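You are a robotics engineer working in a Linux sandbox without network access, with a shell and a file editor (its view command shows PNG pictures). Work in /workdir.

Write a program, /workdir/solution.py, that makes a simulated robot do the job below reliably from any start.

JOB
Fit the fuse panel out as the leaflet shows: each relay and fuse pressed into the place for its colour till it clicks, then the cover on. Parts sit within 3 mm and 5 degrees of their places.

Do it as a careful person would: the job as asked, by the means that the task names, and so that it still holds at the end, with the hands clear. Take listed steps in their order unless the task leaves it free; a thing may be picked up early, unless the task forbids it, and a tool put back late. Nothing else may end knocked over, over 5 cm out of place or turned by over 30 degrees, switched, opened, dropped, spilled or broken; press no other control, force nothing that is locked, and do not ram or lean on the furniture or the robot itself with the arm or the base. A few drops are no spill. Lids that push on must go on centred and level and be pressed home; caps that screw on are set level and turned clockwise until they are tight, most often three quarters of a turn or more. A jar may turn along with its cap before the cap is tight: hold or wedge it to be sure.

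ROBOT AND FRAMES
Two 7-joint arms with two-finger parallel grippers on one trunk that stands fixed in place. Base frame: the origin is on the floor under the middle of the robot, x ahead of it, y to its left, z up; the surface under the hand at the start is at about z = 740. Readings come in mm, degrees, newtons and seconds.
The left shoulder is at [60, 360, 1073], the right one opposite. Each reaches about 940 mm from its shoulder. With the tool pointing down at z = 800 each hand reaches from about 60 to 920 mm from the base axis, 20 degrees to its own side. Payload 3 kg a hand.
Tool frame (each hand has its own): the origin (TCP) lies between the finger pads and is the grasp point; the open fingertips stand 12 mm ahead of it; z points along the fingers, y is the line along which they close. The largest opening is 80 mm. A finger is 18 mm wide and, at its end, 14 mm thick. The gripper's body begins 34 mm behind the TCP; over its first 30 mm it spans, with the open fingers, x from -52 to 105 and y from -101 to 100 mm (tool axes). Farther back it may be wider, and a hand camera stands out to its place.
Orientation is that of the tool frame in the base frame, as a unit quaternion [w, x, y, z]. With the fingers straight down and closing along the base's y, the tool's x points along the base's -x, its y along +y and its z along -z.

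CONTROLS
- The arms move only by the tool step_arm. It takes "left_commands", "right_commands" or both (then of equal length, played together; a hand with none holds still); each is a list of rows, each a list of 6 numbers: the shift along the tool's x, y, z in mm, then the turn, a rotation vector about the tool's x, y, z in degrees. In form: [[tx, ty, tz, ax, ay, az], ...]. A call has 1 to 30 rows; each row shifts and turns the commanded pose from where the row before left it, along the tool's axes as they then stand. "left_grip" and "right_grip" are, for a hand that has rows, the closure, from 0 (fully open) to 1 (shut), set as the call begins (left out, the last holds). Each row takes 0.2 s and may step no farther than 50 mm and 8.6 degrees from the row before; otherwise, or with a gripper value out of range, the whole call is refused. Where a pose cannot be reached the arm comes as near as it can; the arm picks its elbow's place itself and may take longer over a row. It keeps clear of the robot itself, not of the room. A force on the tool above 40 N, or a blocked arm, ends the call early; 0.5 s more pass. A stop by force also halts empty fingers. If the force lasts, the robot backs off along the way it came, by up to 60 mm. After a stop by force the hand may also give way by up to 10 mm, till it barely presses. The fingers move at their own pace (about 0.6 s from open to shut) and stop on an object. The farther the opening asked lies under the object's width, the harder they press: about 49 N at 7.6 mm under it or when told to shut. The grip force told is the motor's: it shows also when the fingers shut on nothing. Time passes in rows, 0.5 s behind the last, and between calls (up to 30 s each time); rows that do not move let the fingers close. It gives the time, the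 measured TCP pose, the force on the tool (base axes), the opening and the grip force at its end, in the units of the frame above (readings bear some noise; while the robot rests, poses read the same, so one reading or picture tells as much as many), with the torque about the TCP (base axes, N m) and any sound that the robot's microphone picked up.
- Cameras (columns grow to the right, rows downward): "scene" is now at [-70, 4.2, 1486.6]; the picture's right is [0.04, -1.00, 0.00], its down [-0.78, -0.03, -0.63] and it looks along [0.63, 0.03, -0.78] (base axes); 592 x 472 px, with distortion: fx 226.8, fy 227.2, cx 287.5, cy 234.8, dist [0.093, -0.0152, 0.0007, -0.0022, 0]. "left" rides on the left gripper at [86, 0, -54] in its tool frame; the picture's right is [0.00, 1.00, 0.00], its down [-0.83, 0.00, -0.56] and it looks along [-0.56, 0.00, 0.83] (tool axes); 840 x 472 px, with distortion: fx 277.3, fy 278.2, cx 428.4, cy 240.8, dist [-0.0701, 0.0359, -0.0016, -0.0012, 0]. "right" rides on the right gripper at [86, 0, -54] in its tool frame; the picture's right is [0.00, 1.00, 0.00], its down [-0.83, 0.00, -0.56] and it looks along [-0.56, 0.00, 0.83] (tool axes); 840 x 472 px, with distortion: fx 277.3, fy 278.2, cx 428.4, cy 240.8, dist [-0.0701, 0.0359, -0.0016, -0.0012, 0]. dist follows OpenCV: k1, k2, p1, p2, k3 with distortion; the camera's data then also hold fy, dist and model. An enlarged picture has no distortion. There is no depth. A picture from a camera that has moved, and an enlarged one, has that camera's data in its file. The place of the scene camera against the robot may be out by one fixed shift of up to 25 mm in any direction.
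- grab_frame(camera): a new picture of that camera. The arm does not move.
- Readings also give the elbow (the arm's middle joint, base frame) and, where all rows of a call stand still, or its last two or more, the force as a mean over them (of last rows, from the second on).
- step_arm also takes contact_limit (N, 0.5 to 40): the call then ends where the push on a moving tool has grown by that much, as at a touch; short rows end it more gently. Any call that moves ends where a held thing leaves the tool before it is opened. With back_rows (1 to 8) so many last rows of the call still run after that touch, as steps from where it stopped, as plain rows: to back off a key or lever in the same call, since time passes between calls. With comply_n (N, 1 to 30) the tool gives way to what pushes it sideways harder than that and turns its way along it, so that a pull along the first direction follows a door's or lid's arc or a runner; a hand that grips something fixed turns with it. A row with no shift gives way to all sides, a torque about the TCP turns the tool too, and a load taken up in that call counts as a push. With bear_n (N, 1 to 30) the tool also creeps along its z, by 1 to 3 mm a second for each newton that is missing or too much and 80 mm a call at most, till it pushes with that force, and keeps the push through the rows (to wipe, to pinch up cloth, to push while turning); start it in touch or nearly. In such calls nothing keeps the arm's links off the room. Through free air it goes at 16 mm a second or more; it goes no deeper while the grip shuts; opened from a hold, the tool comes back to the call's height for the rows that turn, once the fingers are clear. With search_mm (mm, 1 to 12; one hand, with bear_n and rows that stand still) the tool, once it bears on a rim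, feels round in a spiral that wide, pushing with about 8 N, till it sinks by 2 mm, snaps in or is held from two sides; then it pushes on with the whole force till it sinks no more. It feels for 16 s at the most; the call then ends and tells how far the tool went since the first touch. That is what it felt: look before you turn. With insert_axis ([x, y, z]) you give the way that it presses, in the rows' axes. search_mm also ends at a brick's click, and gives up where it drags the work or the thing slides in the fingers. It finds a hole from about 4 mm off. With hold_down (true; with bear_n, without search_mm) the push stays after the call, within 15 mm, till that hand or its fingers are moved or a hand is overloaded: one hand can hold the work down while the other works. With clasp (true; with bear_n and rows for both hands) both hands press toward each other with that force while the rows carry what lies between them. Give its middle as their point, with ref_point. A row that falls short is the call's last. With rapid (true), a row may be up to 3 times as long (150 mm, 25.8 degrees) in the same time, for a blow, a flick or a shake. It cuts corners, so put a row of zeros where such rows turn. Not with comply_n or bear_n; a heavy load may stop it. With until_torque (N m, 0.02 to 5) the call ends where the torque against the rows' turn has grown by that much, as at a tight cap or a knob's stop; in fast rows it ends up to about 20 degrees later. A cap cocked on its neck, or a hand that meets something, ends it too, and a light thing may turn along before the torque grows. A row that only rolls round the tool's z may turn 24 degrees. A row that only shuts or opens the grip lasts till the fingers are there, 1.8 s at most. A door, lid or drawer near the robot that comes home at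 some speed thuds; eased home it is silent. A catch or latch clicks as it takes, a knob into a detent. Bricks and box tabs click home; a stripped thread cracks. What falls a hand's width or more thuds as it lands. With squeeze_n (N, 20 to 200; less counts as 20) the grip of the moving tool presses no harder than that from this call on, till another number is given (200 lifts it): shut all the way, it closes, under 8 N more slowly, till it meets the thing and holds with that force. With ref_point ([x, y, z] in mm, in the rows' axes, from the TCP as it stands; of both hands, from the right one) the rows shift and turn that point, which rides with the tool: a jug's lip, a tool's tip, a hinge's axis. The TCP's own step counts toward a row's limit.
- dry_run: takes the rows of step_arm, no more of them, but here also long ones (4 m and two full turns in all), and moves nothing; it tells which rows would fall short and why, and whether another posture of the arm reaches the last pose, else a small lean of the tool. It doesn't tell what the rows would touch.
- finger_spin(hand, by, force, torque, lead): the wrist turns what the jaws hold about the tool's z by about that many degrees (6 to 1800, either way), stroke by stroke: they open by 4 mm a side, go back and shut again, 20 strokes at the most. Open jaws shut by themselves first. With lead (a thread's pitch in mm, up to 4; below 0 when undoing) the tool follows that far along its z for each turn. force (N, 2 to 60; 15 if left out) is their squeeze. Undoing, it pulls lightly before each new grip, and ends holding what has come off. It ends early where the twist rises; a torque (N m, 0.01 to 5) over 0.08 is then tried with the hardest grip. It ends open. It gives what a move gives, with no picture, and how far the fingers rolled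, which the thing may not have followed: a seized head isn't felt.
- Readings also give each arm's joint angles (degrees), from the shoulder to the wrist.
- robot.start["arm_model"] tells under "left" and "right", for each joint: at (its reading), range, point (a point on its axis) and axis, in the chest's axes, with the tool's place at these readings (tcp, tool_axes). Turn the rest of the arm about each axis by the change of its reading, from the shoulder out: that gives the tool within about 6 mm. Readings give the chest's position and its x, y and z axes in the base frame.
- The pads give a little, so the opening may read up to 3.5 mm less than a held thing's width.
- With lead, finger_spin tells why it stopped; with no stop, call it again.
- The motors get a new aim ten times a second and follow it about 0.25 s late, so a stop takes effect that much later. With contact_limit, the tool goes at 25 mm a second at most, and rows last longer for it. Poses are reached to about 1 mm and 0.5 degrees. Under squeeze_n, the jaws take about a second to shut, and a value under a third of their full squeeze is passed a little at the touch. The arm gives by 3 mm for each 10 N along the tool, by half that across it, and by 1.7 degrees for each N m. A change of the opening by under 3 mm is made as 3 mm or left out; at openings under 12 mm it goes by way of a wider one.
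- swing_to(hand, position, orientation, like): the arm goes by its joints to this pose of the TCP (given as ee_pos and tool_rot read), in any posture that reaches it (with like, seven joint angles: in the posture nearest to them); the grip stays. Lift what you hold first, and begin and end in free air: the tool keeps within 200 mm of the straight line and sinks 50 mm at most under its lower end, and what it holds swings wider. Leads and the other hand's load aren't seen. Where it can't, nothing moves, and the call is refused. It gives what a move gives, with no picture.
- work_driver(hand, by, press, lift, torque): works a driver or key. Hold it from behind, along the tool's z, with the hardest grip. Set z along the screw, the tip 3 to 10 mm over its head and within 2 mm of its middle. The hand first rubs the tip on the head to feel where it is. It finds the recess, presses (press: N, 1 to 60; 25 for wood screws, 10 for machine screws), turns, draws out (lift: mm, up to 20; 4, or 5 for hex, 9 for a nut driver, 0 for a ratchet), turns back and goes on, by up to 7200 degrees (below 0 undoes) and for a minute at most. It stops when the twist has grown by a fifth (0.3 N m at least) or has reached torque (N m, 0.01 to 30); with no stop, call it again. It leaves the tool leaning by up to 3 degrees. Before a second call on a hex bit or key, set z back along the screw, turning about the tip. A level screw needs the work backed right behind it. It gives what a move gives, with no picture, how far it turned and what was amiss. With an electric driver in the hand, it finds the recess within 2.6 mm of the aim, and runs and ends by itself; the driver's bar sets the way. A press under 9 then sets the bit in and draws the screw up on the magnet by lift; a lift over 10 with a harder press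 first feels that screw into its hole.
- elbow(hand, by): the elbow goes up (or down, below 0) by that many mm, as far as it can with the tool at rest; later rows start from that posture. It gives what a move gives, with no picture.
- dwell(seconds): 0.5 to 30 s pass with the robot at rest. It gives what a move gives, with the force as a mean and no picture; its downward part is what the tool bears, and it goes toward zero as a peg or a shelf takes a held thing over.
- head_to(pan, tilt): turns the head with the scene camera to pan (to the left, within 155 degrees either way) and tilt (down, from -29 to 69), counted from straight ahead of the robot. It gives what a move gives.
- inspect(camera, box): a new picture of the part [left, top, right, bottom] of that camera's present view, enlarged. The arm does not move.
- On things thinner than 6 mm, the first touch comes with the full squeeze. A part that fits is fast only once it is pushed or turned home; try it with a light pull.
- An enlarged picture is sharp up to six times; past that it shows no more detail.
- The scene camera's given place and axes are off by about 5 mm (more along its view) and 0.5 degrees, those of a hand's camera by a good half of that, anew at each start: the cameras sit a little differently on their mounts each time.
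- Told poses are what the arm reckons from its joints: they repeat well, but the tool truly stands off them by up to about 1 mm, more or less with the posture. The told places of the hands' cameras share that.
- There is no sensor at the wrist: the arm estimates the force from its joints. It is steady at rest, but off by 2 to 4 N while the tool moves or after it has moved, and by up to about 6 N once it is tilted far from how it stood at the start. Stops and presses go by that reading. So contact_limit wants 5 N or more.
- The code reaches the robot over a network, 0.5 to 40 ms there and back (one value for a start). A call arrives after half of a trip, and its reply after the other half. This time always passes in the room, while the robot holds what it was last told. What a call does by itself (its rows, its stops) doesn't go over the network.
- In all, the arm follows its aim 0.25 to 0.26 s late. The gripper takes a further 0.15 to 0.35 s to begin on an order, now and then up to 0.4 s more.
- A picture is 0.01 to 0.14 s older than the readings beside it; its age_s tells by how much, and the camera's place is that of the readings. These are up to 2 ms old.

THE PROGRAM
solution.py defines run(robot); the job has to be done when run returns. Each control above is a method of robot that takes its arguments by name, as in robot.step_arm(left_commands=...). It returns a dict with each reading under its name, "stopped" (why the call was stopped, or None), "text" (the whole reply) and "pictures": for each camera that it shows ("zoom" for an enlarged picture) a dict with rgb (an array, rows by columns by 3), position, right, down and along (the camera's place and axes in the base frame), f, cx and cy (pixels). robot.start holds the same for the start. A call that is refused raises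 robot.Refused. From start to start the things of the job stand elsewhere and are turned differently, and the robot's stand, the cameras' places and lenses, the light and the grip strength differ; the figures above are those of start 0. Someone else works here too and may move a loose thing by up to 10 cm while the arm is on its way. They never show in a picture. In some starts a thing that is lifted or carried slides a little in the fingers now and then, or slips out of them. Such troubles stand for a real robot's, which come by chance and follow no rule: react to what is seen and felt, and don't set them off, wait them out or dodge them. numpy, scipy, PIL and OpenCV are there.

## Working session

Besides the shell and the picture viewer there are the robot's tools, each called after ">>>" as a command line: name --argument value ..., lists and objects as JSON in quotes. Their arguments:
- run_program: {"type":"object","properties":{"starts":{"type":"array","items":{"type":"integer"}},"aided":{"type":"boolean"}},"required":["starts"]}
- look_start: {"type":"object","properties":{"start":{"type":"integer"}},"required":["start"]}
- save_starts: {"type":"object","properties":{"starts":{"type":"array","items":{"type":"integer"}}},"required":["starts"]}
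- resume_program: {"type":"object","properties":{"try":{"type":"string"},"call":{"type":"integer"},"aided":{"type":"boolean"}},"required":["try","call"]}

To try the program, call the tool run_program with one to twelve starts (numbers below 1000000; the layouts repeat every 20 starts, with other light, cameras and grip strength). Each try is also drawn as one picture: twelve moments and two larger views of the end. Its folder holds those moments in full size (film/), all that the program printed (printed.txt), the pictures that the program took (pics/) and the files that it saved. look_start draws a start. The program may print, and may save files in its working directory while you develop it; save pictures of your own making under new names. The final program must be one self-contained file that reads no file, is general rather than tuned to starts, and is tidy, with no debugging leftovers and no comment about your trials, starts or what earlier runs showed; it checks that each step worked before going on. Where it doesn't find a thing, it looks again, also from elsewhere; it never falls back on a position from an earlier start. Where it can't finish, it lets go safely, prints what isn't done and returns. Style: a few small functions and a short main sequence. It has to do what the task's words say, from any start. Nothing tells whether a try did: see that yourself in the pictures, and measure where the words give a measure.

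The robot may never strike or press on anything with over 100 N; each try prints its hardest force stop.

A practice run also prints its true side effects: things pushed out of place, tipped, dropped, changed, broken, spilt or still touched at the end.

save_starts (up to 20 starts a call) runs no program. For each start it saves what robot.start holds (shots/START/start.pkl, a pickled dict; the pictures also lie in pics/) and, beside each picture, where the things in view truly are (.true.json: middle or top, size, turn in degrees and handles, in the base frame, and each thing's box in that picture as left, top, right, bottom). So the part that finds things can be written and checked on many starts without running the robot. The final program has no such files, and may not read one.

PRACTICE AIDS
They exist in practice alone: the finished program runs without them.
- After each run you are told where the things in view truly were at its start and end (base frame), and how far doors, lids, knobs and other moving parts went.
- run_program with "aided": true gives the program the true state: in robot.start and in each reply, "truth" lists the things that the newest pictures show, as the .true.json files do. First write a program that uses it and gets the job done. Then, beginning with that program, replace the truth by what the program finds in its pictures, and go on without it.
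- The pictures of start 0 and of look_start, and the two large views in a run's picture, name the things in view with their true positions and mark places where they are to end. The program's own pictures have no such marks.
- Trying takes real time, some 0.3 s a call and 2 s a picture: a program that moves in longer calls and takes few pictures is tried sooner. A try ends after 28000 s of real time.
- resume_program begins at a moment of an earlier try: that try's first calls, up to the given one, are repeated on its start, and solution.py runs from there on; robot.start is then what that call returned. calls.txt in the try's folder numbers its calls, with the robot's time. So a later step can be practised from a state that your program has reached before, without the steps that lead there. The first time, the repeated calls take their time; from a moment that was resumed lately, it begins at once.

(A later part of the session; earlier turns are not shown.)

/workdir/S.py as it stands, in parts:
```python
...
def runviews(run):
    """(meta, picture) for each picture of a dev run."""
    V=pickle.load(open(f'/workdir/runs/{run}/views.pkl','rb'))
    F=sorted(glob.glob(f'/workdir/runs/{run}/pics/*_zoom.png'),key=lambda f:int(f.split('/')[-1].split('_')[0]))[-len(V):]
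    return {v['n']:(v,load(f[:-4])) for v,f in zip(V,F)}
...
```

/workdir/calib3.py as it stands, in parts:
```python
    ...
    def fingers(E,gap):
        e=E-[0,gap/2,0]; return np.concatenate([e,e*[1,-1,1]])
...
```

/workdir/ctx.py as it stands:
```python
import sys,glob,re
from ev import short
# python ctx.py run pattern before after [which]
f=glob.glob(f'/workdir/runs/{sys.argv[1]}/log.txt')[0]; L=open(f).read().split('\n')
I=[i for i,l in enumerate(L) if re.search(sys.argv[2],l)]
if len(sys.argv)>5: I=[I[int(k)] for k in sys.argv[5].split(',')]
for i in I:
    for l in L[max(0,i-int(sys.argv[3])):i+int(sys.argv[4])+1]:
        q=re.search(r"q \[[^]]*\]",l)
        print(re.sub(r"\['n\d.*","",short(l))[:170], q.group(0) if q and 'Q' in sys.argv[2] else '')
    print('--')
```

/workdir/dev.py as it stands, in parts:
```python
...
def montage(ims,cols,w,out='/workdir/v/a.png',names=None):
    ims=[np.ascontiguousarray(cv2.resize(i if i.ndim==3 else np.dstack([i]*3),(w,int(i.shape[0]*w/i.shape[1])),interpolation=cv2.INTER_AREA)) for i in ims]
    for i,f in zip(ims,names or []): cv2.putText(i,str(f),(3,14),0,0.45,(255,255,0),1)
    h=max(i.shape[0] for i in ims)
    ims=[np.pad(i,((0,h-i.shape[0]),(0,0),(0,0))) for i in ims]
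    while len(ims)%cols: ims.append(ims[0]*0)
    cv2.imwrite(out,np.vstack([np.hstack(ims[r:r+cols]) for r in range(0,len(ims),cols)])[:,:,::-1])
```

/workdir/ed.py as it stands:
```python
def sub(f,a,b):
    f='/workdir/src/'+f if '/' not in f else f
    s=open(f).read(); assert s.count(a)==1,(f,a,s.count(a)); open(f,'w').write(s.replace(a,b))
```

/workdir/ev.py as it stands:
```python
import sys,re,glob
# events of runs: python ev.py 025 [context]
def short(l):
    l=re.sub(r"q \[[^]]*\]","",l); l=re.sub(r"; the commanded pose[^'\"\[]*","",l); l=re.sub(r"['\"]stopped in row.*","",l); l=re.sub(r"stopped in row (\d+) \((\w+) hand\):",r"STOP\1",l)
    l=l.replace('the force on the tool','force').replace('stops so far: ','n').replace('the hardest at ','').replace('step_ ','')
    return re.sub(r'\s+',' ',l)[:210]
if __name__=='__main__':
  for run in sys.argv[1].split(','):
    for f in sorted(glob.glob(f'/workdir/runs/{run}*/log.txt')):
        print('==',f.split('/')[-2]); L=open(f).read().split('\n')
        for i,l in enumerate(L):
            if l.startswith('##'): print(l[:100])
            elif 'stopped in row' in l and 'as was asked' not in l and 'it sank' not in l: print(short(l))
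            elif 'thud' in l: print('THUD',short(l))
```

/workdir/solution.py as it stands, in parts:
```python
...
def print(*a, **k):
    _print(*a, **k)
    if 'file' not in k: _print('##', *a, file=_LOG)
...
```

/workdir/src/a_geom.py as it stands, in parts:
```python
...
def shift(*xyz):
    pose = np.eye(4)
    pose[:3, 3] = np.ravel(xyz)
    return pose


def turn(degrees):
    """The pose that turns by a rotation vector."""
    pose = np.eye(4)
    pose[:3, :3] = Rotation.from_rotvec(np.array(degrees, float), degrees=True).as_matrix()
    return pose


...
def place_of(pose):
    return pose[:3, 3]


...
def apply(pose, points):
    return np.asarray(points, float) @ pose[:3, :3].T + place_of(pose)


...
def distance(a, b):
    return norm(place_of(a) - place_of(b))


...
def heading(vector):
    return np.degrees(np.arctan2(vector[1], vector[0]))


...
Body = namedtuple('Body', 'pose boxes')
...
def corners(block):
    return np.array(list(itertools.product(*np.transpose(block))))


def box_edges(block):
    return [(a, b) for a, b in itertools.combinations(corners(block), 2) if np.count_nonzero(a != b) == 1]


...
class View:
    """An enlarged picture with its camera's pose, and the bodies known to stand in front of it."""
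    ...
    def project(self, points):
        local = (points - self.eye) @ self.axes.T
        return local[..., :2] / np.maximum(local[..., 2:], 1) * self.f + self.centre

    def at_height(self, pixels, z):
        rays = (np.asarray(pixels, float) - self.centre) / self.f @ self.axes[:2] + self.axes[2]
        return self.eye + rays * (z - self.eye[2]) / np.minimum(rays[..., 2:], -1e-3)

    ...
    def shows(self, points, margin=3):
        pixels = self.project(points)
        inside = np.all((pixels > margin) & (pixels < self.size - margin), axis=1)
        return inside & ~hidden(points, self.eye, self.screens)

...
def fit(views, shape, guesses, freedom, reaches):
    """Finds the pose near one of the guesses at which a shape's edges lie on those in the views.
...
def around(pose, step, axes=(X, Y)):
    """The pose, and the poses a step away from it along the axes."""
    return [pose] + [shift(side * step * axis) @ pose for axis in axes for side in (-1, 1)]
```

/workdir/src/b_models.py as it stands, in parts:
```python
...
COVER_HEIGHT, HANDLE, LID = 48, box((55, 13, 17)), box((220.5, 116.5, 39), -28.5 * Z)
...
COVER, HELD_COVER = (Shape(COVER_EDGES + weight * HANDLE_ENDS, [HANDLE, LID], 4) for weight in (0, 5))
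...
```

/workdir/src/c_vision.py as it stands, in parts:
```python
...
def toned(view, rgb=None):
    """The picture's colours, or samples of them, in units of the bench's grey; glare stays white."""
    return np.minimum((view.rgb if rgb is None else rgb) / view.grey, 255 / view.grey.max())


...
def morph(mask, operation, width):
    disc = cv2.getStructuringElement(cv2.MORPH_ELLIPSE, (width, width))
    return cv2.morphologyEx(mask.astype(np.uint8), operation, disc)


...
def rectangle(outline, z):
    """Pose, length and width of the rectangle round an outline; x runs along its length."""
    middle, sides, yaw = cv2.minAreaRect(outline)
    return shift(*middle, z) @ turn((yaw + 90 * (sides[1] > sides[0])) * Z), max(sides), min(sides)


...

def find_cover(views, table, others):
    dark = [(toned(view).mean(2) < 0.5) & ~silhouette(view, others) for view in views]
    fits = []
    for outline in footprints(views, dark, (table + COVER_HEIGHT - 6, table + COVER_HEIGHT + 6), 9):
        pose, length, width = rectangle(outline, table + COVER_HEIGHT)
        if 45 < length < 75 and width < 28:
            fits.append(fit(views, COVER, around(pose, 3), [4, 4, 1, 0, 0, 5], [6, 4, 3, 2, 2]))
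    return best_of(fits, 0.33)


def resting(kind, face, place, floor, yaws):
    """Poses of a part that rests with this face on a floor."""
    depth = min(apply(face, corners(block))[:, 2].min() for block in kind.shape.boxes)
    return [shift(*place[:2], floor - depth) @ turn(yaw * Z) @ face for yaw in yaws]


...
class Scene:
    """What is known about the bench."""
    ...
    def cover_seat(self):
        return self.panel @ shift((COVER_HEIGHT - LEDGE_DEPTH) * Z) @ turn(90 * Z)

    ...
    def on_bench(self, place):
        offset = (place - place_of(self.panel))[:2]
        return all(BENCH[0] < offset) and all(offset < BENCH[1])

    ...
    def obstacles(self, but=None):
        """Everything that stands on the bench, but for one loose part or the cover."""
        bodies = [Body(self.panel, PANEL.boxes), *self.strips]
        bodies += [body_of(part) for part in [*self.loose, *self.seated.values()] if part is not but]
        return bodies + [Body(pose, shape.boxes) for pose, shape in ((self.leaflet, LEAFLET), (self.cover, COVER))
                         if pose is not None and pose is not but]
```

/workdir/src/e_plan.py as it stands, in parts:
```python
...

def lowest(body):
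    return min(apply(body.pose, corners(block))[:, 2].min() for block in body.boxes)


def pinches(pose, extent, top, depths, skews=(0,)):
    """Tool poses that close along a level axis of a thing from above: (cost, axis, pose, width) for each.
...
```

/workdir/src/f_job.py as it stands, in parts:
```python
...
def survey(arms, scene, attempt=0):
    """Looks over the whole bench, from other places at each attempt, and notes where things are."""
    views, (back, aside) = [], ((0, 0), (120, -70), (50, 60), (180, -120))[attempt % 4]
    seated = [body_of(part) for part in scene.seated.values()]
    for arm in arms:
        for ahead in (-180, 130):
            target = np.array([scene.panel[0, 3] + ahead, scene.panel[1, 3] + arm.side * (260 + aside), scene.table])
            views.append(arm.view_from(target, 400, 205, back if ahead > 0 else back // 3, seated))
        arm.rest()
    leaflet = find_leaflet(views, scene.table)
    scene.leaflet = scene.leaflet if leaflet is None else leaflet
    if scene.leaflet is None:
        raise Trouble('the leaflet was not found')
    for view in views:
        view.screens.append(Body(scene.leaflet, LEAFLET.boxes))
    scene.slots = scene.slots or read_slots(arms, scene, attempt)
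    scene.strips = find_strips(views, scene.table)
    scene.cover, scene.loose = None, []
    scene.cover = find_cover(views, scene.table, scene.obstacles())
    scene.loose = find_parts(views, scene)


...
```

>>> run_program --starts '[0,1,4,16]'

```text
start 0: the program ran to its end; ended at 1402 s after 930 calls; force stops 0; side effects: none; picture: runs/028_start0/film.png
truly, at the start (base frame, mm): fuse panel cover middle [759.0, -443.0, 768.0], turned 110.0 degrees; green blade fuse middle [605.0, 437.0, 744.0], turned 82.0 degrees; red blade fuse middle [690.0, 359.0, 744.0], turned 98.0 degrees; yellow blade fuse middle [717.0, 124.0, 744.0], turned -47.0 degrees; blue blade fuse middle [415.0, 58.0, 744.0], turned 68.0 degrees; yellow blade fuse middle [652.0, 212.0, 744.0], turned -32.0 degrees; orange blade fuse middle [373.0, 132.0, 744.0], turned 0.0 degrees; green blade fuse middle [655.0, 123.0, 744.0], turned -20.0 degrees; white plug-in relay middle [626.0, -230.0, 751.0], turned -137.0 degrees; purple plug-in relay middle [722.0, -223.0, 751.0], turned 46.0 degrees; purple plug-in relay middle [734.0, -35.0, 751.0], turned -8.0 degrees; teal plug-in relay middle [461.0, -69.0, 751.0], turned -120.0 degrees; relay strip middle [535.0, -335.0, 749.0], turned -90.0 degrees; fuse strip middle [565.0, 255.0, 749.0], turned -90.0 degrees; leaflet middle [889.0, -38.0, 873.0], turned -90.0 degrees
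truly, at the end (base frame, mm): fuse panel cover middle [601.0, -416.0, 781.0], turned 109.0 degrees; green blade fuse middle [553.0, 37.0, 775.0], turned 90.0 degrees; red blade fuse middle [553.0, 8.0, 775.0], turned 90.0 degrees; yellow blade fuse middle [553.0, -79.0, 775.0], turned 90.0 degrees; blue blade fuse middle [553.0, -50.0, 775.0], turned 90.0 degrees; yellow blade fuse middle [553.0, -21.0, 775.0], turned 90.0 degrees; orange blade fuse middle [553.0, -108.0, 775.0], turned 90.0 degrees; green blade fuse middle [553.0, -137.0, 775.0], turned 90.0 degrees; white plug-in relay middle [603.0, 25.0, 778.0], turned -90.0 degrees; purple plug-in relay middle [603.0, -25.0, 779.0], turned -90.0 degrees; purple plug-in relay middle [603.0, -75.0, 778.0], turned -90.0 degrees; teal plug-in relay middle [603.0, -125.0, 778.0], turned 90.0 degrees; relay strip middle [534.0, -335.0, 749.0], turned -90.0 degrees; fuse strip middle [565.0, 255.0, 749.0], turned -90.0 degrees
Setback: INJECTED drop in hand_over at [467. -29. 858.].
Setback: INJECTED drop in lay_down at [402.  -4. 848.].
Setback: INJECTED drop in insert at [534.  26. 851.].
Setback: INJECTED drop in hand_over at [470.  12. 863.].
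Setback: INJECTED drop in insert at [553. -51. 832.].
Setback: INJECTED drop in insert at [534. -41. 852.].
Setback: INJECTED drop in put_cover_on at [ 575. -391.  864.].
Setback: the cover was not found.
Setback: the cover was not found.
Setback: the cover was not found.
Setback: the cover is not where it was.
Setback: the cover was not found.
Setback: the cover was not found.
Setback: the cover was not found.
Setback: the cover was not found.
Setback: the cover was not found.
Not fitted: the cover.

start 1: the program ran to its end; ended at 1354 s after 800 calls; force stops 9, the hardest at 63 N; side effects: none; picture: runs/028_start1/film.png
truly, at the start (base frame, mm): fuse panel cover middle [687.0, -440.0, 768.0], turned -108.0 degrees; green blade fuse middle [702.0, 305.0, 744.0], turned -39.0 degrees; red blade fuse middle [437.0, 169.0, 744.0], turned -51.0 degrees; yellow blade fuse middle [686.0, 143.0, 744.0], turned -8.0 degrees; blue blade fuse middle [407.0, 231.0, 744.0], turned -11.0 degrees; yellow blade fuse middle [420.0, 40.0, 744.0], turned 86.0 degrees; orange blade fuse middle [362.0, 332.0, 744.0], turned -176.0 degrees; green blade fuse middle [724.0, 236.0, 744.0], turned 140.0 degrees; white plug-in relay middle [694.0, -174.0, 751.0], turned 139.0 degrees; purple plug-in relay middle [444.0, -407.0, 751.0], turned -148.0 degrees; purple plug-in relay middle [736.0, -36.0, 751.0], turned 143.0 degrees; teal plug-in relay middle [458.0, -214.0, 751.0], turned 48.0 degrees; fuse strip middle [565.0, 305.0, 749.0], turned -90.0 degrees; relay strip middle [495.0, -270.0, 749.0], turned -109.0 degrees
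truly, at the end (base frame, mm): fuse panel cover middle [687.0, -440.0, 768.0], turned -108.0 degrees; green blade fuse middle [554.0, 87.0, 775.0], turned -90.0 degrees; red blade fuse middle [437.0, 169.0, 744.0], turned -51.0 degrees; yellow blade fuse middle [686.0, 143.0, 744.0], turned -8.0 degrees; blue blade fuse middle [407.0, 231.0, 744.0], turned -11.0 degrees; yellow blade fuse middle [420.0, 40.0, 744.0], turned 86.0 degrees; orange blade fuse middle [362.0, 332.0, 744.0], turned -176.0 degrees; green blade fuse middle [457.0, -40.0, 744.0], turned 90.0 degrees; white plug-in relay middle [603.0, 75.0, 778.0], turned -90.0 degrees; purple plug-in relay middle [603.0, -25.0, 779.0], turned -90.0 degrees; purple plug-in relay middle [603.0, 25.0, 778.0], turned -90.0 degrees; teal plug-in relay middle [603.0, -75.0, 778.0], turned -90.0 degrees; relay strip middle [495.0, -270.0, 749.0], turned -109.0 degrees; fuse strip middle [565.0, 305.0, 749.0], turned -90.0 degrees
Setback: INJECTED drop in insert at [602.  25. 831.].
Setback: the fingers closed on 0.0 mm instead of 28 mm.
Setback: INJECTED drop in hand_over at [470. -18. 862.].
Setback: INJECTED drop in hand_over at [460.  57. 847.].
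Setback: INJECTED drop in lay_down at [440.  -5. 847.].
Setback: INJECTED drop in insert at [552.  87. 816.].
Setback: INJECTED drop in insert at [552.  87. 847.].
Setback: the left arm was stopped: stopped in row 1 (left hand): the force on the tool passed its limit at 58 N (the readings are from after the stop); the commanded pose is now the measured one.
Setback: the right arm was stopped: stopped in row 1 (right hand): the force on the tool passed its limit at 63 N (the readings are from after the stop); the commanded pose is now the measured one.
Setback: the right arm was stopped: stopped in row 1 (right hand): the force on the tool passed its limit at 42 N (the readings are from after the stop); the commanded pose is now the measured one.
Setback: the left arm was stopped: stopped in row 12 (left hand): the force on the tool passed its limit at 45 N (the readings are from after the stop); the commanded pose is now the measured one.
Setback: the left arm was stopped: stopped in row 1 (left hand): the force on the tool passed its limit at 42 N (the readings are from after the stop); the commanded pose is now the measured one.
Setback: the right arm was stopped: stopped in row 1 (right hand): the force on the tool passed its limit at 43 N (the readings are from after the stop); the commanded pose is now the measured one.
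Setback: the left arm was stopped: stopped in row 1 (left hand): the force on the tool passed its limit at 45 N (the readings are from after the stop); the commanded pose is now the measured one.
Setback: the left arm was stopped: stopped in row 1 (left hand): the force on the tool passed its limit at 42 N (the readings are from after the stop); the commanded pose is now the measured one.
Setback: the right arm was stopped: stopped in row 1 (right hand): the force on the tool passed its limit at 42 N (the readings are from after the stop); the commanded pose is now the measured one.
Not fitted: green fuse, red fuse, yellow fuse, blue fuse, yellow fuse, orange fuse, green fuse, the cover.

start 4: the program ran to its end; ended at 1099 s after 739 calls; force stops 0; side effects: none; picture: runs/028_start4/film.png
truly, at the start (base frame, mm): fuse panel cover middle [753.0, -242.0, 768.0], turned 92.0 degrees; green blade fuse middle [795.0, 211.0, 744.0], turned -59.0 degrees; red blade fuse middle [745.0, 288.0, 744.0], turned -160.0 degrees; yellow blade fuse middle [529.0, 476.0, 744.0], turned 97.0 degrees; blue blade fuse middle [684.0, 296.0, 744.0], turned -43.0 degrees; yellow blade fuse middle [756.0, 85.0, 744.0], turned -81.0 degrees; orange blade fuse middle [743.0, 386.0, 744.0], turned 79.0 degrees; green blade fuse middle [429.0, 224.0, 744.0], turned 100.0 degrees; white plug-in relay middle [481.0, -83.0, 751.0], turned 5.0 degrees; purple plug-in relay middle [762.0, -422.0, 751.0], turned 78.0 degrees; purple plug-in relay middle [475.0, -175.0, 751.0], turned 110.0 degrees; teal plug-in relay middle [579.0, -442.0, 751.0], turned 167.0 degrees; fuse strip middle [615.0, 305.0, 749.0], turned -90.0 degrees; relay strip middle [585.0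, -285.0, 749.0], turned -90.0 degrees; leaflet middle [938.0, 28.0, 873.0], turned -89.0 degrees
truly, at the end (base frame, mm): fuse panel cover middle [625.0, 0.0, 792.0], turned 90.0 degrees; green blade fuse middle [602.0, -87.0, 775.0], turned -90.0 degrees; red blade fuse middle [603.0, 58.0, 775.0], turned 90.0 degrees; yellow blade fuse middle [603.0, 29.0, 775.0], turned 90.0 degrees; blue blade fuse middle [603.0, 0.0, 775.0], turned -90.0 degrees; yellow blade fuse middle [603.0, -29.0, 775.0], turned 90.0 degrees; orange blade fuse middle [603.0, -58.0, 775.0], turned 90.0 degrees; green blade fuse middle [603.0, 87.0, 775.0], turned 90.0 degrees; white plug-in relay middle [653.0, 75.0, 778.0], turned 90.0 degrees; purple plug-in relay middle [653.0, 25.0, 778.0], turned -90.0 degrees; purple plug-in relay middle [653.0, -25.0, 778.0], turned -90.0 degrees; teal plug-in relay middle [653.0, -75.0, 778.0], turned -90.0 degrees; relay strip middle [585.0, -285.0, 749.0], turned -90.0 degrees; fuse strip middle [615.0, 305.0, 749.0], turned -90.0 degrees
Setback: INJECTED drop in insert at [625. -25. 847.].
Setback: INJECTED drop in insert at [603. -88. 816.].
Setback: INJECTED drop in insert at [603. -87. 847.].
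Setback: INJECTED drop in lay_down at [483. -69. 847.].
Setback: INJECTED drop in put_cover_on at [ 728. -243.  864.].
Setback: INJECTED drop in put_cover_on at [ 671. -248.  865.].

start 16: the program ran to its end; ended at 1328 s after 903 calls; force stops 0; side effects: none; picture: runs/028_start16/film.png
truly, at the start (base frame, mm): fuse panel cover middle [727.0, -343.0, 768.0], turned -113.0 degrees; green blade fuse middle [492.0, 16.0, 744.0], turned 100.0 degrees; red blade fuse middle [427.0, 97.0, 744.0], turned 30.0 degrees; yellow blade fuse middle [486.0, 149.0, 744.0], turned 37.0 degrees; blue blade fuse middle [441.0, -79.0, 744.0], turned 116.0 degrees; yellow blade fuse middle [617.0, 435.0, 744.0], turned 173.0 degrees; orange blade fuse middle [678.0, 303.0, 744.0], turned -46.0 degrees; green blade fuse middle [650.0, 225.0, 744.0], turned -142.0 degrees; white plug-in relay middle [586.0, -287.0, 751.0], turned -178.0 degrees; purple plug-in relay middle [457.0, -172.0, 751.0], turned 15.0 degrees; purple plug-in relay middle [679.0, 30.0, 751.0], turned -179.0 degrees; teal plug-in relay middle [416.0, -429.0, 751.0], turned 78.0 degrees; fuse strip middle [565.0, 255.0, 749.0], turned -90.0 degrees; relay strip middle [535.0, -335.0, 749.0], turned -90.0 degrees; leaflet middle [840.0, 41.0, 873.0], turned -89.0 degrees
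truly, at the end (base frame, mm): fuse panel cover middle [564.0, -121.0, 793.0], turned -88.0 degrees; green blade fuse middle [553.0, -137.0, 775.0], turned 90.0 degrees; red blade fuse middle [553.0, 8.0, 775.0], turned 90.0 degrees; yellow blade fuse middle [553.0, -21.0, 775.0], turned 90.0 degrees; blue blade fuse middle [553.0, -50.0, 775.0], turned -90.0 degrees; yellow blade fuse middle [553.0, -79.0, 775.0], turned 90.0 degrees; orange blade fuse middle [553.0, -108.0, 775.0], turned 90.0 degrees; green blade fuse middle [553.0, 37.0, 775.0], turned 90.0 degrees; white plug-in relay middle [603.0, 25.0, 778.0], turned -90.0 degrees; purple plug-in relay middle [603.0, -75.0, 778.0], turned 90.0 degrees; purple plug-in relay middle [603.0, -25.0, 778.0], turned 90.0 degrees; teal plug-in relay middle [603.0, -125.0, 778.0], turned -90.0 degrees; relay strip middle [535.0, -335.0, 749.0], turned -90.0 degrees; fuse strip middle [565.0, 255.0, 749.0], turned -90.0 degrees
Setback: INJECTED drop in hand_over at [ 505. -103.  858.].
Setback: the fingers closed on 0.0 mm instead of 28 mm.
Setback: INJECTED drop in lay_down at [502.  30. 848.].
Setback: INJECTED drop in hand_over at [ 383. -184.  849.].
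Setback: INJECTED drop in lay_down at [419. -64. 848.].
Setback: INJECTED drop in hand_over at [461. -36. 856.].
Setback: INJECTED drop in insert at [603. -75. 848.].
Setback: INJECTED drop in put_cover_on at [574. -76. 858.].
Setback: the cover was not found.
Setback: the cover was not found.
Setback: the cover was not found.
Setback: the cover was not found.
Setback: the cover was not found.
Setback: the cover was not found.
Setback: the cover was not found.
Setback: the cover was not found.
Not fitted: the cover.
```

```bash
cd /workdir && python ctx.py 028_start1 'Q|## Setback: INJECTED drop in insert at \[552.  87. 847' 0 62 0 | grep -v inspect | cut -c1-200
```

```text
## Setback: INJECTED drop in insert at [552. 87. 847.]. 
418 t643 left=2 -> [400.3, 469.6, 1009.7] F [1.2, 0.3, -0.1] gap 42.8  q [-41, -32, 24, 157, 15, 54, -30]
419 t644 right=1 right_grip=0.0 -> [552.4, 87.1, 832.0] F [-0.2, 0.0, 0.4] gap 79.9  q [56, 39, -15, 100, 14, 43, 33]
420 t645 right=2 -> [552.3, 87.0, 881.8] F [0.2, 1.8, -0.1] gap 79.9  q [57, 34, -16, 100, 13, 47, 34]
421 t649 right=15 -> [401.0, -469.1, 1009.7] F [0.6, 0.7, 0.8] gap 79.9  q [24, -38, -42, 156, -29, 58, 5]
422 t652 swing hand=right position=[400.0, -470.0, 1010.0] -> [400.2, -469.5, 1010.0] F [0.1, 1.7, 0.0] gap 79.9  q [-15, -30, -3, 158, -2, 52, -17]
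423 t654 left=8 left_grip=0.0 -> [404.7, 139.8, 1066.6] F [1.1, -0.6, 0.3] gap 79.9  q [-28, -28, 52, 134, 26, 79, 10]
425 t655 left=5 left_grip=0.0 -> [612.3, 139.0, 1089.6] F [0.3, 0.3, -0.1] gap 79.9  q [-36, 13, 63, 108, -14, 65, 32]
427 t658 left=9 -> [399.4, 469.8, 1010.3] F [0.6, 0.7, 0.6] gap 79.9  q [-46, -33, 28, 157, 19, 54, -33]
428 t659 swing hand=left position=[400.0, 470.0, 1010.0] -> [400.6, 470.2, 1010.0] F [0.4, 1.4, 0.8] gap 79.9  q [-16, -29, -2, 157, -2, 52, -17]
429 t662 right=8 right_grip=0.0 -> [404.9, -139.8, 1066.3] F [0.5, 0.3, 0.5] gap 79.9  q [4, -18, 24, 135, 14, 74, 21]
431 t663 right=5 right_grip=0.0 -> [612.3, -140.7, 1089.0] F [0.1, 1.5, 0.6] gap 79.9  q [0, 7, 23, 108, -4, 63, 24]
433 t666 right=9 -> [400.3, -469.7, 1010.2] F [-0.1, 1.7, -0.9] gap 79.9  q [-17, -30, 0, 158, 0, 52, -18]
 > best_of 0.85/113 [795.95 -67.94 744.65] 0.0s 
 > best_of 0.70/86 [ 688.23 -440.26 787.62] 0.0s 
 > find_parts orange[368. 330. 744.] red[433. 172. 744.] blue[401. 231. 744.] yellow[421. 32. 744.] yellow[682. 143. 744.] green[565. 37. 786.] green[560. 87. 790.] 4.0s 
 > choose_grasp move left cost 36.6 w 29.2 op 34.2 [564.86 37.07 793.94] lean 11 1.1s 
434 t678 left=28 left_grip=0.57 -> [578.3, 30.4, 867.1] F [0.5, -0.8, 0.6] gap 33.7  q [16, 33, 18, 103, -11, 57, -175]
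 > best_of 0.02/0 None 0.0s 
436 t680 left=2 -> [544.2, -19.2, 888.3] F [1.4, -0.4, -0.5] gap 33.7  q [20, 31, 20, 103, -10, 59, -170]
 > best_of 0.09/7 0.06/4 0.50/101 0.26/24 0.08/7 0.00/0 0.50/101 0.08/4 [564.45 38.85 786.99] 0.0s 
 > choose_grasp move left cost 32.1 w 29.2 op 37.2 [559.39 42.08 798.39] lean 0 1.1s 
438 t692 left=23 left_grip=0.53 -> [559.6, 42.3, 872.8] F [0.0, -0.7, 0.3] gap 36.7  q [44, 24, -12, 118, 7, 39, -5]
439 t693 left=3 left_grip=0.53 -> [559.9, 42.6, 819.9] F [1.8, -1.5, 0.8] gap 36.7  q [43, 30, -10, 118, 8, 33, -6]
440 t694 left=5 contact_limit=12 -> [560.0, 42.0, 797.5] F [0.3, -0.3, 1.7] gap 36.7  q [44, 33, -10, 117, 10, 31, -8]
441 t696 left=1 left_grip=1.0 -> [560.0, 42.0, 797.6] F [0.3, -0.1, 1.7] gap 28.2  q [43, 33, -10, 117, 10, 31, -8]
442 t697 left=3 -> [559.7, 42.5, 827.8] F [0.3, 1.8, -0.3] gap 28.2  q [44, 29, -11, 118, 9, 34, -7]
443 t703 left=28 -> [454.0, -33.5, 776.2] F [-0.6, 0.7, 3.2] gap 28.2  q [83, 43, -26, 118, -63, 49, -32]
444 t704 left=4 contact_limit=8 -> [453.8, -33.4, 761.8] F [0.5, 0.7, 2.1] gap 28.2  q [83, 45, -25, 117, -63, 48, -32]
445 t705 left=1 left_grip=0.48 -> [453.8, -33.4, 761.8] F [0.5, 0.6, 2.2] gap 41.1  q [83, 45, -25, 117, -63, 48, -32]
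446 t706 left=2 -> [416.9, -55.1, 787.7] F [-0.3, -1.3, 2.7] gap 41.1  q [86, 40, -23, 118, -60, 53, -33]
 > choose_grasp pass right cost 6.0 w 29.2 op 41.2 [452.82 -33.75 753.55] lean 0 0.1s 
447 t711 left=23 -> [399.2, 470.1, 1009.0] F [-0.8, 1.0, -0.1] gap 41.1  q [40, -51, -56, 154, -44, 67, 17]
448 t714 swing hand=left position=[400.0, 470.0, 1010.0] -> [399.6, 469.8, 1009.7] F [-0.3, 0.9, 1.7] gap 41.1  q [-16, -30, -2, 158, -1, 52, -17]
449 t717 right=12 right_grip=0.48 -> [452.5, -33.2, 829.8] F [0.8, -0.1, -0.3] gap 41.1  q [14, 21, 23, 135, -18, 27, 22]
 > best_of 0.72/89 [455.98 -30.09 745.23] 0.0s 
 > choose_grasp pass right cost 0.0 w 29.2 op 41.2 [449.25 -33.44 755.21] lean 0 0.1s 
451 t719 right=3 right_grip=0.48 -> [449.3, -33.4, 777.9] F [0.4, 0.8, -0.1] gap 41.1  q [20, 28, 17, 133, -23, 21, 30]
452 t720 right=5 contact_limit=12 -> [449.9, -33.2, 755.8] F [1.3, 1.0, -0.1] gap 41.1  q [22, 31, 15, 132, -25, 19, 31]
453 t722 right=1 right_grip=1.0 -> [449.9, -33.3, 755.7] F [1.1, 1.3, 0.0] gap 27.9  q [22, 31, 15, 132, -25, 19, 31]
454 t723 right=3 -> [448.9, -33.5, 785.9] F [-0.7, 1.9, -1.2] gap 27.9  q [19, 27, 18, 134, -22, 22, 29]
455 t727 right=18 -> [469.7, -12.3, 841.3] F [0.5, 2.9, -1.3] gap 27.9  q [-36, 53, 60, 142, -21, -3, -62]
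457 t730 left=10 left_grip=0.72 -> [469.8, 59.5, 895.3] F [0.8, 3.9, -0.7] gap 22.1  q [22, 9, 7, 140, 85, 38, -45]
458 t732 left=3 left_grip=0.72 -> [469.9, 24.8, 861.9] F [0.0, 3.5, 1.0] gap 22.1  q [24, 16, 9, 136, 91, 34, -49]
459 t733 left=5 contact_limit=12 -> [469.8, 8.8, 847.0] F [0.2, 3.5, 0.2] gap 22.1  q [26, 20, 10, 133, 94, 33, -51]
460 t734 left=1 left_grip=1.0 -> [469.9, 8.8, 847.0] F [0.2, 3.6, 0.1] gap 7.8  q [26, 20, 10, 133, 94, 33, -51]
461 t735 right=1 right_grip=0.46 -> [469.7, -12.3, 841.1] F [0.2, 3.7, -1.3] gap 42.8  q [-36, 53, 60, 142, -21, -3, -62]
462 t736 right=2 -> [469.6, -47.3, 876.7] F [0.3, 3.1, -1.3] gap 42.8  q [-48, 50, 68, 146, -22, 3, -62]
463 t740 right=13 -> [399.8, -469.4, 1010.7] F [-0.1, 1.2, 0.3] gap 42.8  q [-145, 46, 128, 155, -39, 64, 13]
464 t744 swing hand=right position=[400.0, -470.0, 1010.0] -> [399.9, -469.9, 1010.7] F [0.6, 1.1, -0.1] gap 42.8  q [-16, -30, -2, 158, -1, 52, -17]
465 t747 left=12 -> [553.2, 85.2, 830.1] F [-6.5, 1.5, 32.1] gap 7.8  q [47, 26, -17, 124, 14, 32, 19]
466 t748 left=1 -> [554.4, 84.6, 828.5] F [0.6, -0.6, 1.4] gap 8.2 STOP1 force passed its limit at 58 N (the readings are from after the stop) q [47, 26, -17, 124, 14, 31, 20]
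## Setback: the left arm was stopped: STOP1 force passed its limit at 58 N (the readings are from after the stop) 
467 t749 right=2 -> [400.2, -470.0, 1010.6] F [0.7, 0.5, -0.2] gap 42.8  q [-16, -30, -2, 158, -1, 52, -17]
468 t752 left=10 -> [458.0, -30.0, 789.8] F [2.0, 0.6, 0.9] gap 8.2  q [57, 30, -11, 124, 13, 27, 35]
--
```

```bash
cd /workdir && for s in 0 16; do python ctx.py 028_start$s 'INJECTED drop in put' 0 32 0 | grep -E "inspect|best_of|##" | cut -c1-120; done; python - <<'EOF'
from S import *
ims=[]
for run in ('028_start0','028_start16'):
    R=runviews(run); ks=sorted(R)[-5:]; print(ks,[R[k][0]['target'].round() for k in ks])
    ims+= [R[k][1]['rgb'] for k in (ks[3],ks[4])]
montage(ims,2,640)
EOF
```

```text
## Setback: INJECTED drop in put_cover_on at [ 575. -391. 864.]. 
769 inspect {'camera': 'left', 'box': [174, 36, 686, 324]}  
771 inspect {'camera': 'left', 'box': [194, 47, 666, 312]}  
774 inspect {'camera': 'right', 'box': [172, 36, 682, 322]}  
777 inspect {'camera': 'right', 'box': [192, 47, 663, 312]}  
 > best_of 0.79/110 [792.38 -38.12 744.78] 0.0s 
 > best_of 0.25/16 None 0.0s 
781 inspect {'camera': 'right', 'box': [229, 69, 626, 292]}  
 > best_of 0.07/1 0.24/12 0.08/1 0.15/4 0.06/0 0.07/0 0.29/18 0.28/17 0.15/4 0.17/6 None 0.0s 
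## Setback: the cover was not found. 
786 inspect {'camera': 'left', 'box': [171, 35, 688, 325]}  
789 inspect {'camera': 'left', 'box': [174, 36, 686, 323]}  
## Setback: INJECTED drop in put_cover_on at [574. -76. 858.]. 
749 inspect {'camera': 'left', 'box': [168, 34, 688, 326]}  
752 inspect {'camera': 'left', 'box': [173, 37, 688, 326]}  
756 inspect {'camera': 'right', 'box': [174, 39, 685, 326]}  
758 inspect {'camera': 'right', 'box': [176, 42, 681, 325]}  
 > best_of 0.78/77 [743.39 38. 745.13] 0.0s 
 > best_of None 0.0s 
761 inspect {'camera': 'right', 'box': [234, 75, 626, 295]}  
 > best_of 0.11/2 0.13/3 0.13/3 0.12/3 0.11/2 0.12/3 0.33/23 0.28/17 0.15/5 0.19/7 None 0.0s 
## Setback: the cover was not found. 
767 inspect {'camera': 'left', 'box': [170, 36, 687, 327]}  
769 inspect {'camera': 'left', 'box': [180, 42, 678, 322]}  
[914, 917, 922, 924, 927] [array([395.,  89., 740.]), array([705.,  89., 740.]), array([ 395., -191.,  740.]), array([ 705., -191.,  740.]), array([575., -51., 776.])]
[887, 889, 892, 894, 899] [array([395.,  90., 740.]), array([705.,  90., 740.]), array([ 395., -190.,  740.]), array([ 705., -190.,  740.]), array([575., -50., 776.])]
```

View /workdir/v/a.png

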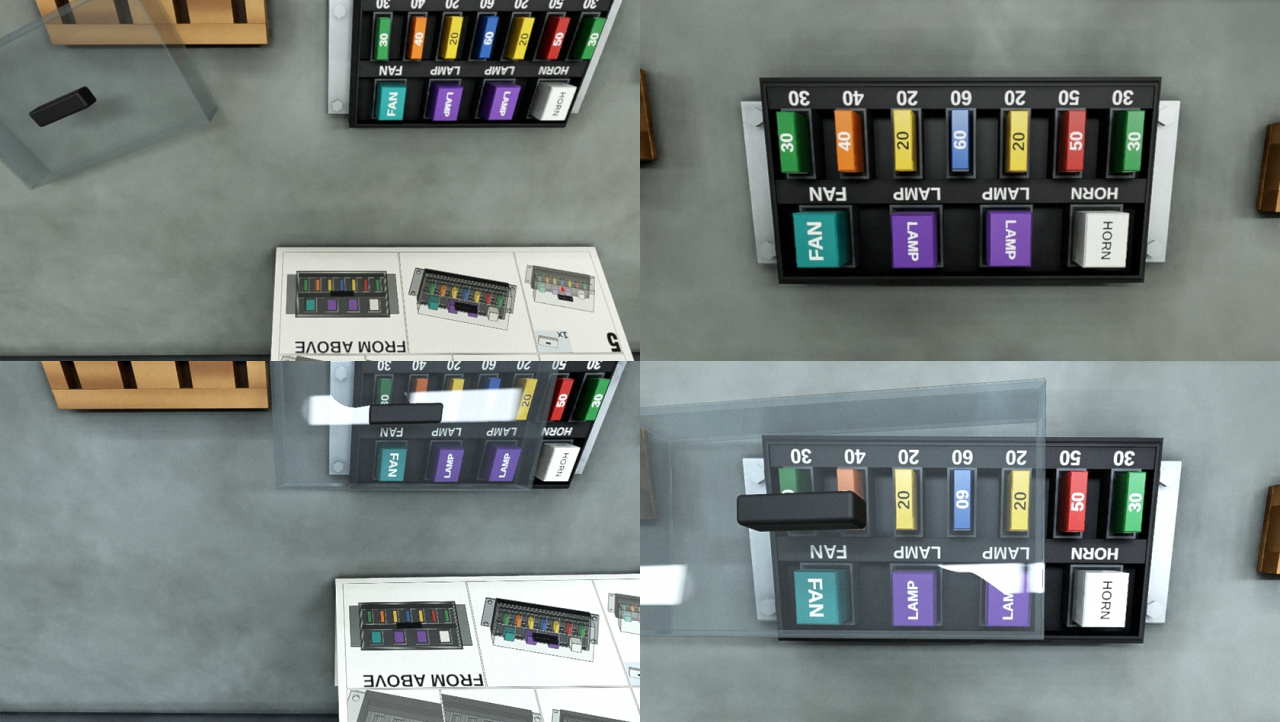

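```bash
cd /workdir && cat > /tmp/e.py <<'EOF'
from ed import sub
s=open('/workdir/src/c_vision.py').read()
a=s.index('def find_cover'); b=s.index('def resting')
s=s[:a]+'''def handles(view, z):
    """Where dark patches of about the size of the cover's handle lie, if they are at this height."""
    found, brightness = [], toned(view).mean(2)
    for level in (0.5, 0.38, 0.29, 0.22):
        dark = morph(brightness < level, cv2.MORPH_OPEN, int(8 * view.f / (view.eye[2] - z)))
        for pixels in cv2.findContours(dark, cv2.RETR_LIST, cv2.CHAIN_APPROX_SIMPLE)[0]:
            outline = np.float32(view.at_height(pixels[:, 0], z)[:, :2])
            pose, length, width = rectangle(outline, z)
            sized = 45 < length < 85 and width < 34 and cv2.contourArea(outline) > 0.7 * length * width
            if sized and view.shows(place_of(pose)[None])[0] and all(distance(pose, other) > 4 for other in found):
                found.append(pose)
    return found


def find_cover(views, scene):
    """The cover's pose, flat on the bench or else lying on something; None if it is not seen."""
    def guesses(view, pose, lift, tilts):
        place = view.at_height(view.project(place_of(pose)), pose[2, 3] + lift)
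        return [shift(place - place_of(pose)) @ pose @ turn((*tilt, 0)) for tilt in tilts]

    def possible(found):
        sunk = distance(found.pose, scene.cover_seat) < 15 and found.pose[2, 3] < scene.cover_seat[2, 3] - 2.5
        return not sunk and lowest(Body(found.pose, [LID])) > scene.table - 4 and scene.on_bench(place_of(found.pose))

    seen = [(view, pose) for view in views for pose in handles(view, scene.table + COVER_HEIGHT)]
    flat = [fit(views, COVER, around(pose, 3), [4, 4, 1, 0, 0, 5], [6, 4, 3, 2, 2]) for _, pose in seen]
    cover = best_of(filter(possible, flat), 0.55)
    if cover is not None:
        return cover
    tilts = list(itertools.product((0, -12, 12, -24, 24), (0, -11, 11)))
    tilted = [fit(views, COVER, guesses(view, pose, lift, tilts), [6, 6, 6, 7, 6, 6], [9, 7, 5, 4, 3, 2, 1.5, 1.5])
              for view, pose in seen for lift in (2, 13, 24, 35)]
    return best_of(filter(possible, tilted), 0.36)


'''+s[b:]
open('/workdir/src/c_vision.py','w').write(s)
sub('e_plan.py','''def lowest(body):
    return min(apply(body.pose, corners(block))[:, 2].min() for block in body.boxes)


''','')
sub('a_geom.py','''def box_edges(block):''','''def lowest(body):
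    return min(apply(body.pose, corners(block))[:, 2].min() for block in body.boxes)


def box_edges(block):''')
sub('c_vision.py',"""    depth = min(apply(face, corners(block))[:, 2].min() for block in kind.shape.boxes)
    return [shift(*place[:2], floor - depth)""","""    return [shift(*place[:2], floor - lowest(Body(face, kind.shape.boxes)))""")
sub('f_job.py',"""    scene.cover, scene.loose = None, []
    scene.cover = find_cover(views, scene.table, scene.obstacles())
""","""    scene.cover = find_cover(views, scene)
""")
EOF
python /tmp/e.py; cat > t_cv.py <<'EOF'
from S import *
import sys,re
np.set_printoptions(precision=1,suppress=True,linewidth=200)
_b=best_of; LAST=[]
def best_of(fits,l):
    fits=list(fits); LAST.append(sorted([round(float(f.score),2) for f in fits])[::-1][:3]); return _b(fits,l)
for run,P in (('028_start0',(575,-50)),('028_start16',(575,-50)),('028_start4',(625,0)),('028_start1',(575,0))):
    R=runviews(run); ks=[k for k in sorted(R) if R[k][0]['tool'][2,3]>1000 and abs(R[k][0]['target'][2]-740)<1.5 and R[k][0]['gap']>79][1:]
    sc=Scene(); sc.panel=shift(*P,776)
    G=[ks[i:i+4] for i in range(0,len(ks),4)]
    for g in G[:2]+G[-5:]:
        V=[View(R[k][1],R[k][0]['tool']@R[k][0]['camera'],[fingers(R[k][0]['tool'],80)]) for k in g]
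        t=time.time(); LAST.clear(); c=find_cover(V,sc)
        print(run,g[0],[len(handles(v,788)) for v in V],LAST,None if c is None else (apply(c,-19.5*Z),round(heading(c[:,0])),c[:3,2]*57),'%.1fs'%(time.time()-t))
EOF
python t_cv.py
```

```text
028_start0 13 [1, 3, 0, 1] [] (array([ 758.7, -442.5,  769.5]), 110, array([-0.,  0., 57.])) 0.6s
028_start0 224 [1, 0, 2, 2] [] (array([ 757.6, -443.3,  768.8]), 110, array([ 0., -0., 57.])) 0.5s
028_start0 838 [2, 2, 2, 3] [] (array([ 600.8, -415.6,  781.3]), 110, array([ 6.8, -1. , 56.6])) 10.8s
028_start0 859 [1, 1, 1, 2] [] (array([ 601. , -415.7,  780.8]), 109, array([ 6.7, -1.2, 56.6])) 5.3s
028_start0 878 [3, 1, 1, 5] [] (array([ 601. , -416.4,  780. ]), 109, array([ 6.9, -0.9, 56.6])) 11.4s
028_start0 896 [0, 0, 1, 3] [] (array([ 601.8, -416.2,  780.8]), 109, array([ 5.6, -1.1, 56.7])) 3.9s
028_start0 914 [1, 2, 3, 2] [] (array([ 602. , -416.5,  779.8]), 110, array([ 6.2, -0.9, 56.7])) 8.9s
028_start16 13 [1, 0, 1, 2] [] (array([ 726.6, -342. ,  769. ]), 67, array([-0.,  0., 57.])) 0.5s
028_start16 44 [2, 1, 1, 2] [] (array([ 727.2, -341.9,  768.1]), 67, array([ 0., -0., 57.])) 0.7s
028_start16 812 [4, 1, 4, 0] [] (array([ 564.1, -120.2,  793.3]), 91, array([-12. ,  -7.7,  55.2])) 10.8s
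028_start16 831 [0, 1, 0, 1] [] None 2.1s
028_start16 848 [1, 2, 4, 0] [] (array([ 562. , -122. ,  793.2]), 90, array([-6.5, -7.3, 56.2])) 8.3s
028_start16 867 [1, 0, 0, 1] [] None 1.8s
028_start16 887 [3, 1, 3, 1] [] (array([ 563.3, -120.5,  794. ]), 91, array([-10.4,  -7.6,  55.5])) 8.8s
028_start4 13 [0, 0, 0, 1] [] (array([ 753.2, -242. ,  769.2]), 92, array([ 0.,  0., 57.])) 0.2s
028_start4 155 [1, 0, 2, 5] [] (array([ 752.4, -242.2,  769.1]), 92, array([-0.,  0., 57.])) 0.8s
028_start4 573 [0, 0, 1, 1] [] (array([ 753.1, -242.2,  770.1]), 92, array([-0.,  0., 57.])) 0.2s
028_start4 600 [1, 1, 4, 2] [] (array([ 751.7, -240.7,  770.7]), 92, array([ 0. , -0.2, 57. ])) 7.2s
028_start4 627 [0, 0, 1, 4] [] (array([ 753.1, -242.2,  769.4]), 92, array([-0.,  0., 57.])) 0.5s
028_start4 685 [1, 0, 1, 2] [] (array([ 693.9, -248. ,  771.8]), 91, array([-5. , -0.6, 56.8])) 3.8s
028_start4 706 [1, 0, 0, 1] [] (array([ 676.3, -244.4,  768.6]), 93, array([-0., -0., 57.])) 0.2s
028_start1 13 [1, 0, 1, 2] [] (array([ 688.4, -439.2,  770.1]), 72, array([-0.,  0., 57.])) 0.4s
028_start1 108 [1, 0, 1, 3] [] (array([ 688.6, -439.3,  769.4]), 72, array([-0.,  0., 57.])) 0.5s
028_start1 588 [2, 4, 3, 4] [] (array([ 686.8, -440.1,  768. ]), 72, array([ 0., -0., 57.])) 1.1s
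028_start1 624 [1, 2, 0, 3] [] (array([ 688.5, -439. ,  770. ]), 72, array([-0., -0., 57.])) 0.5s
028_start1 664 [1, 2, 1, 3] [] (array([ 688.2, -441.2,  768.8]), 72, array([-0., -0., 57.])) 0.6s
028_start1 710 [0, 1, 0, 4] [] (array([ 688.6, -439. ,  775.7]), 72, array([-1.3, -1.8, 57. ])) 3.7s
028_start1 757 [3, 3, 4, 3] [] (array([ 688.1, -439.2,  769.3]), 72, array([-0.,  0., 57.])) 1.1s
```

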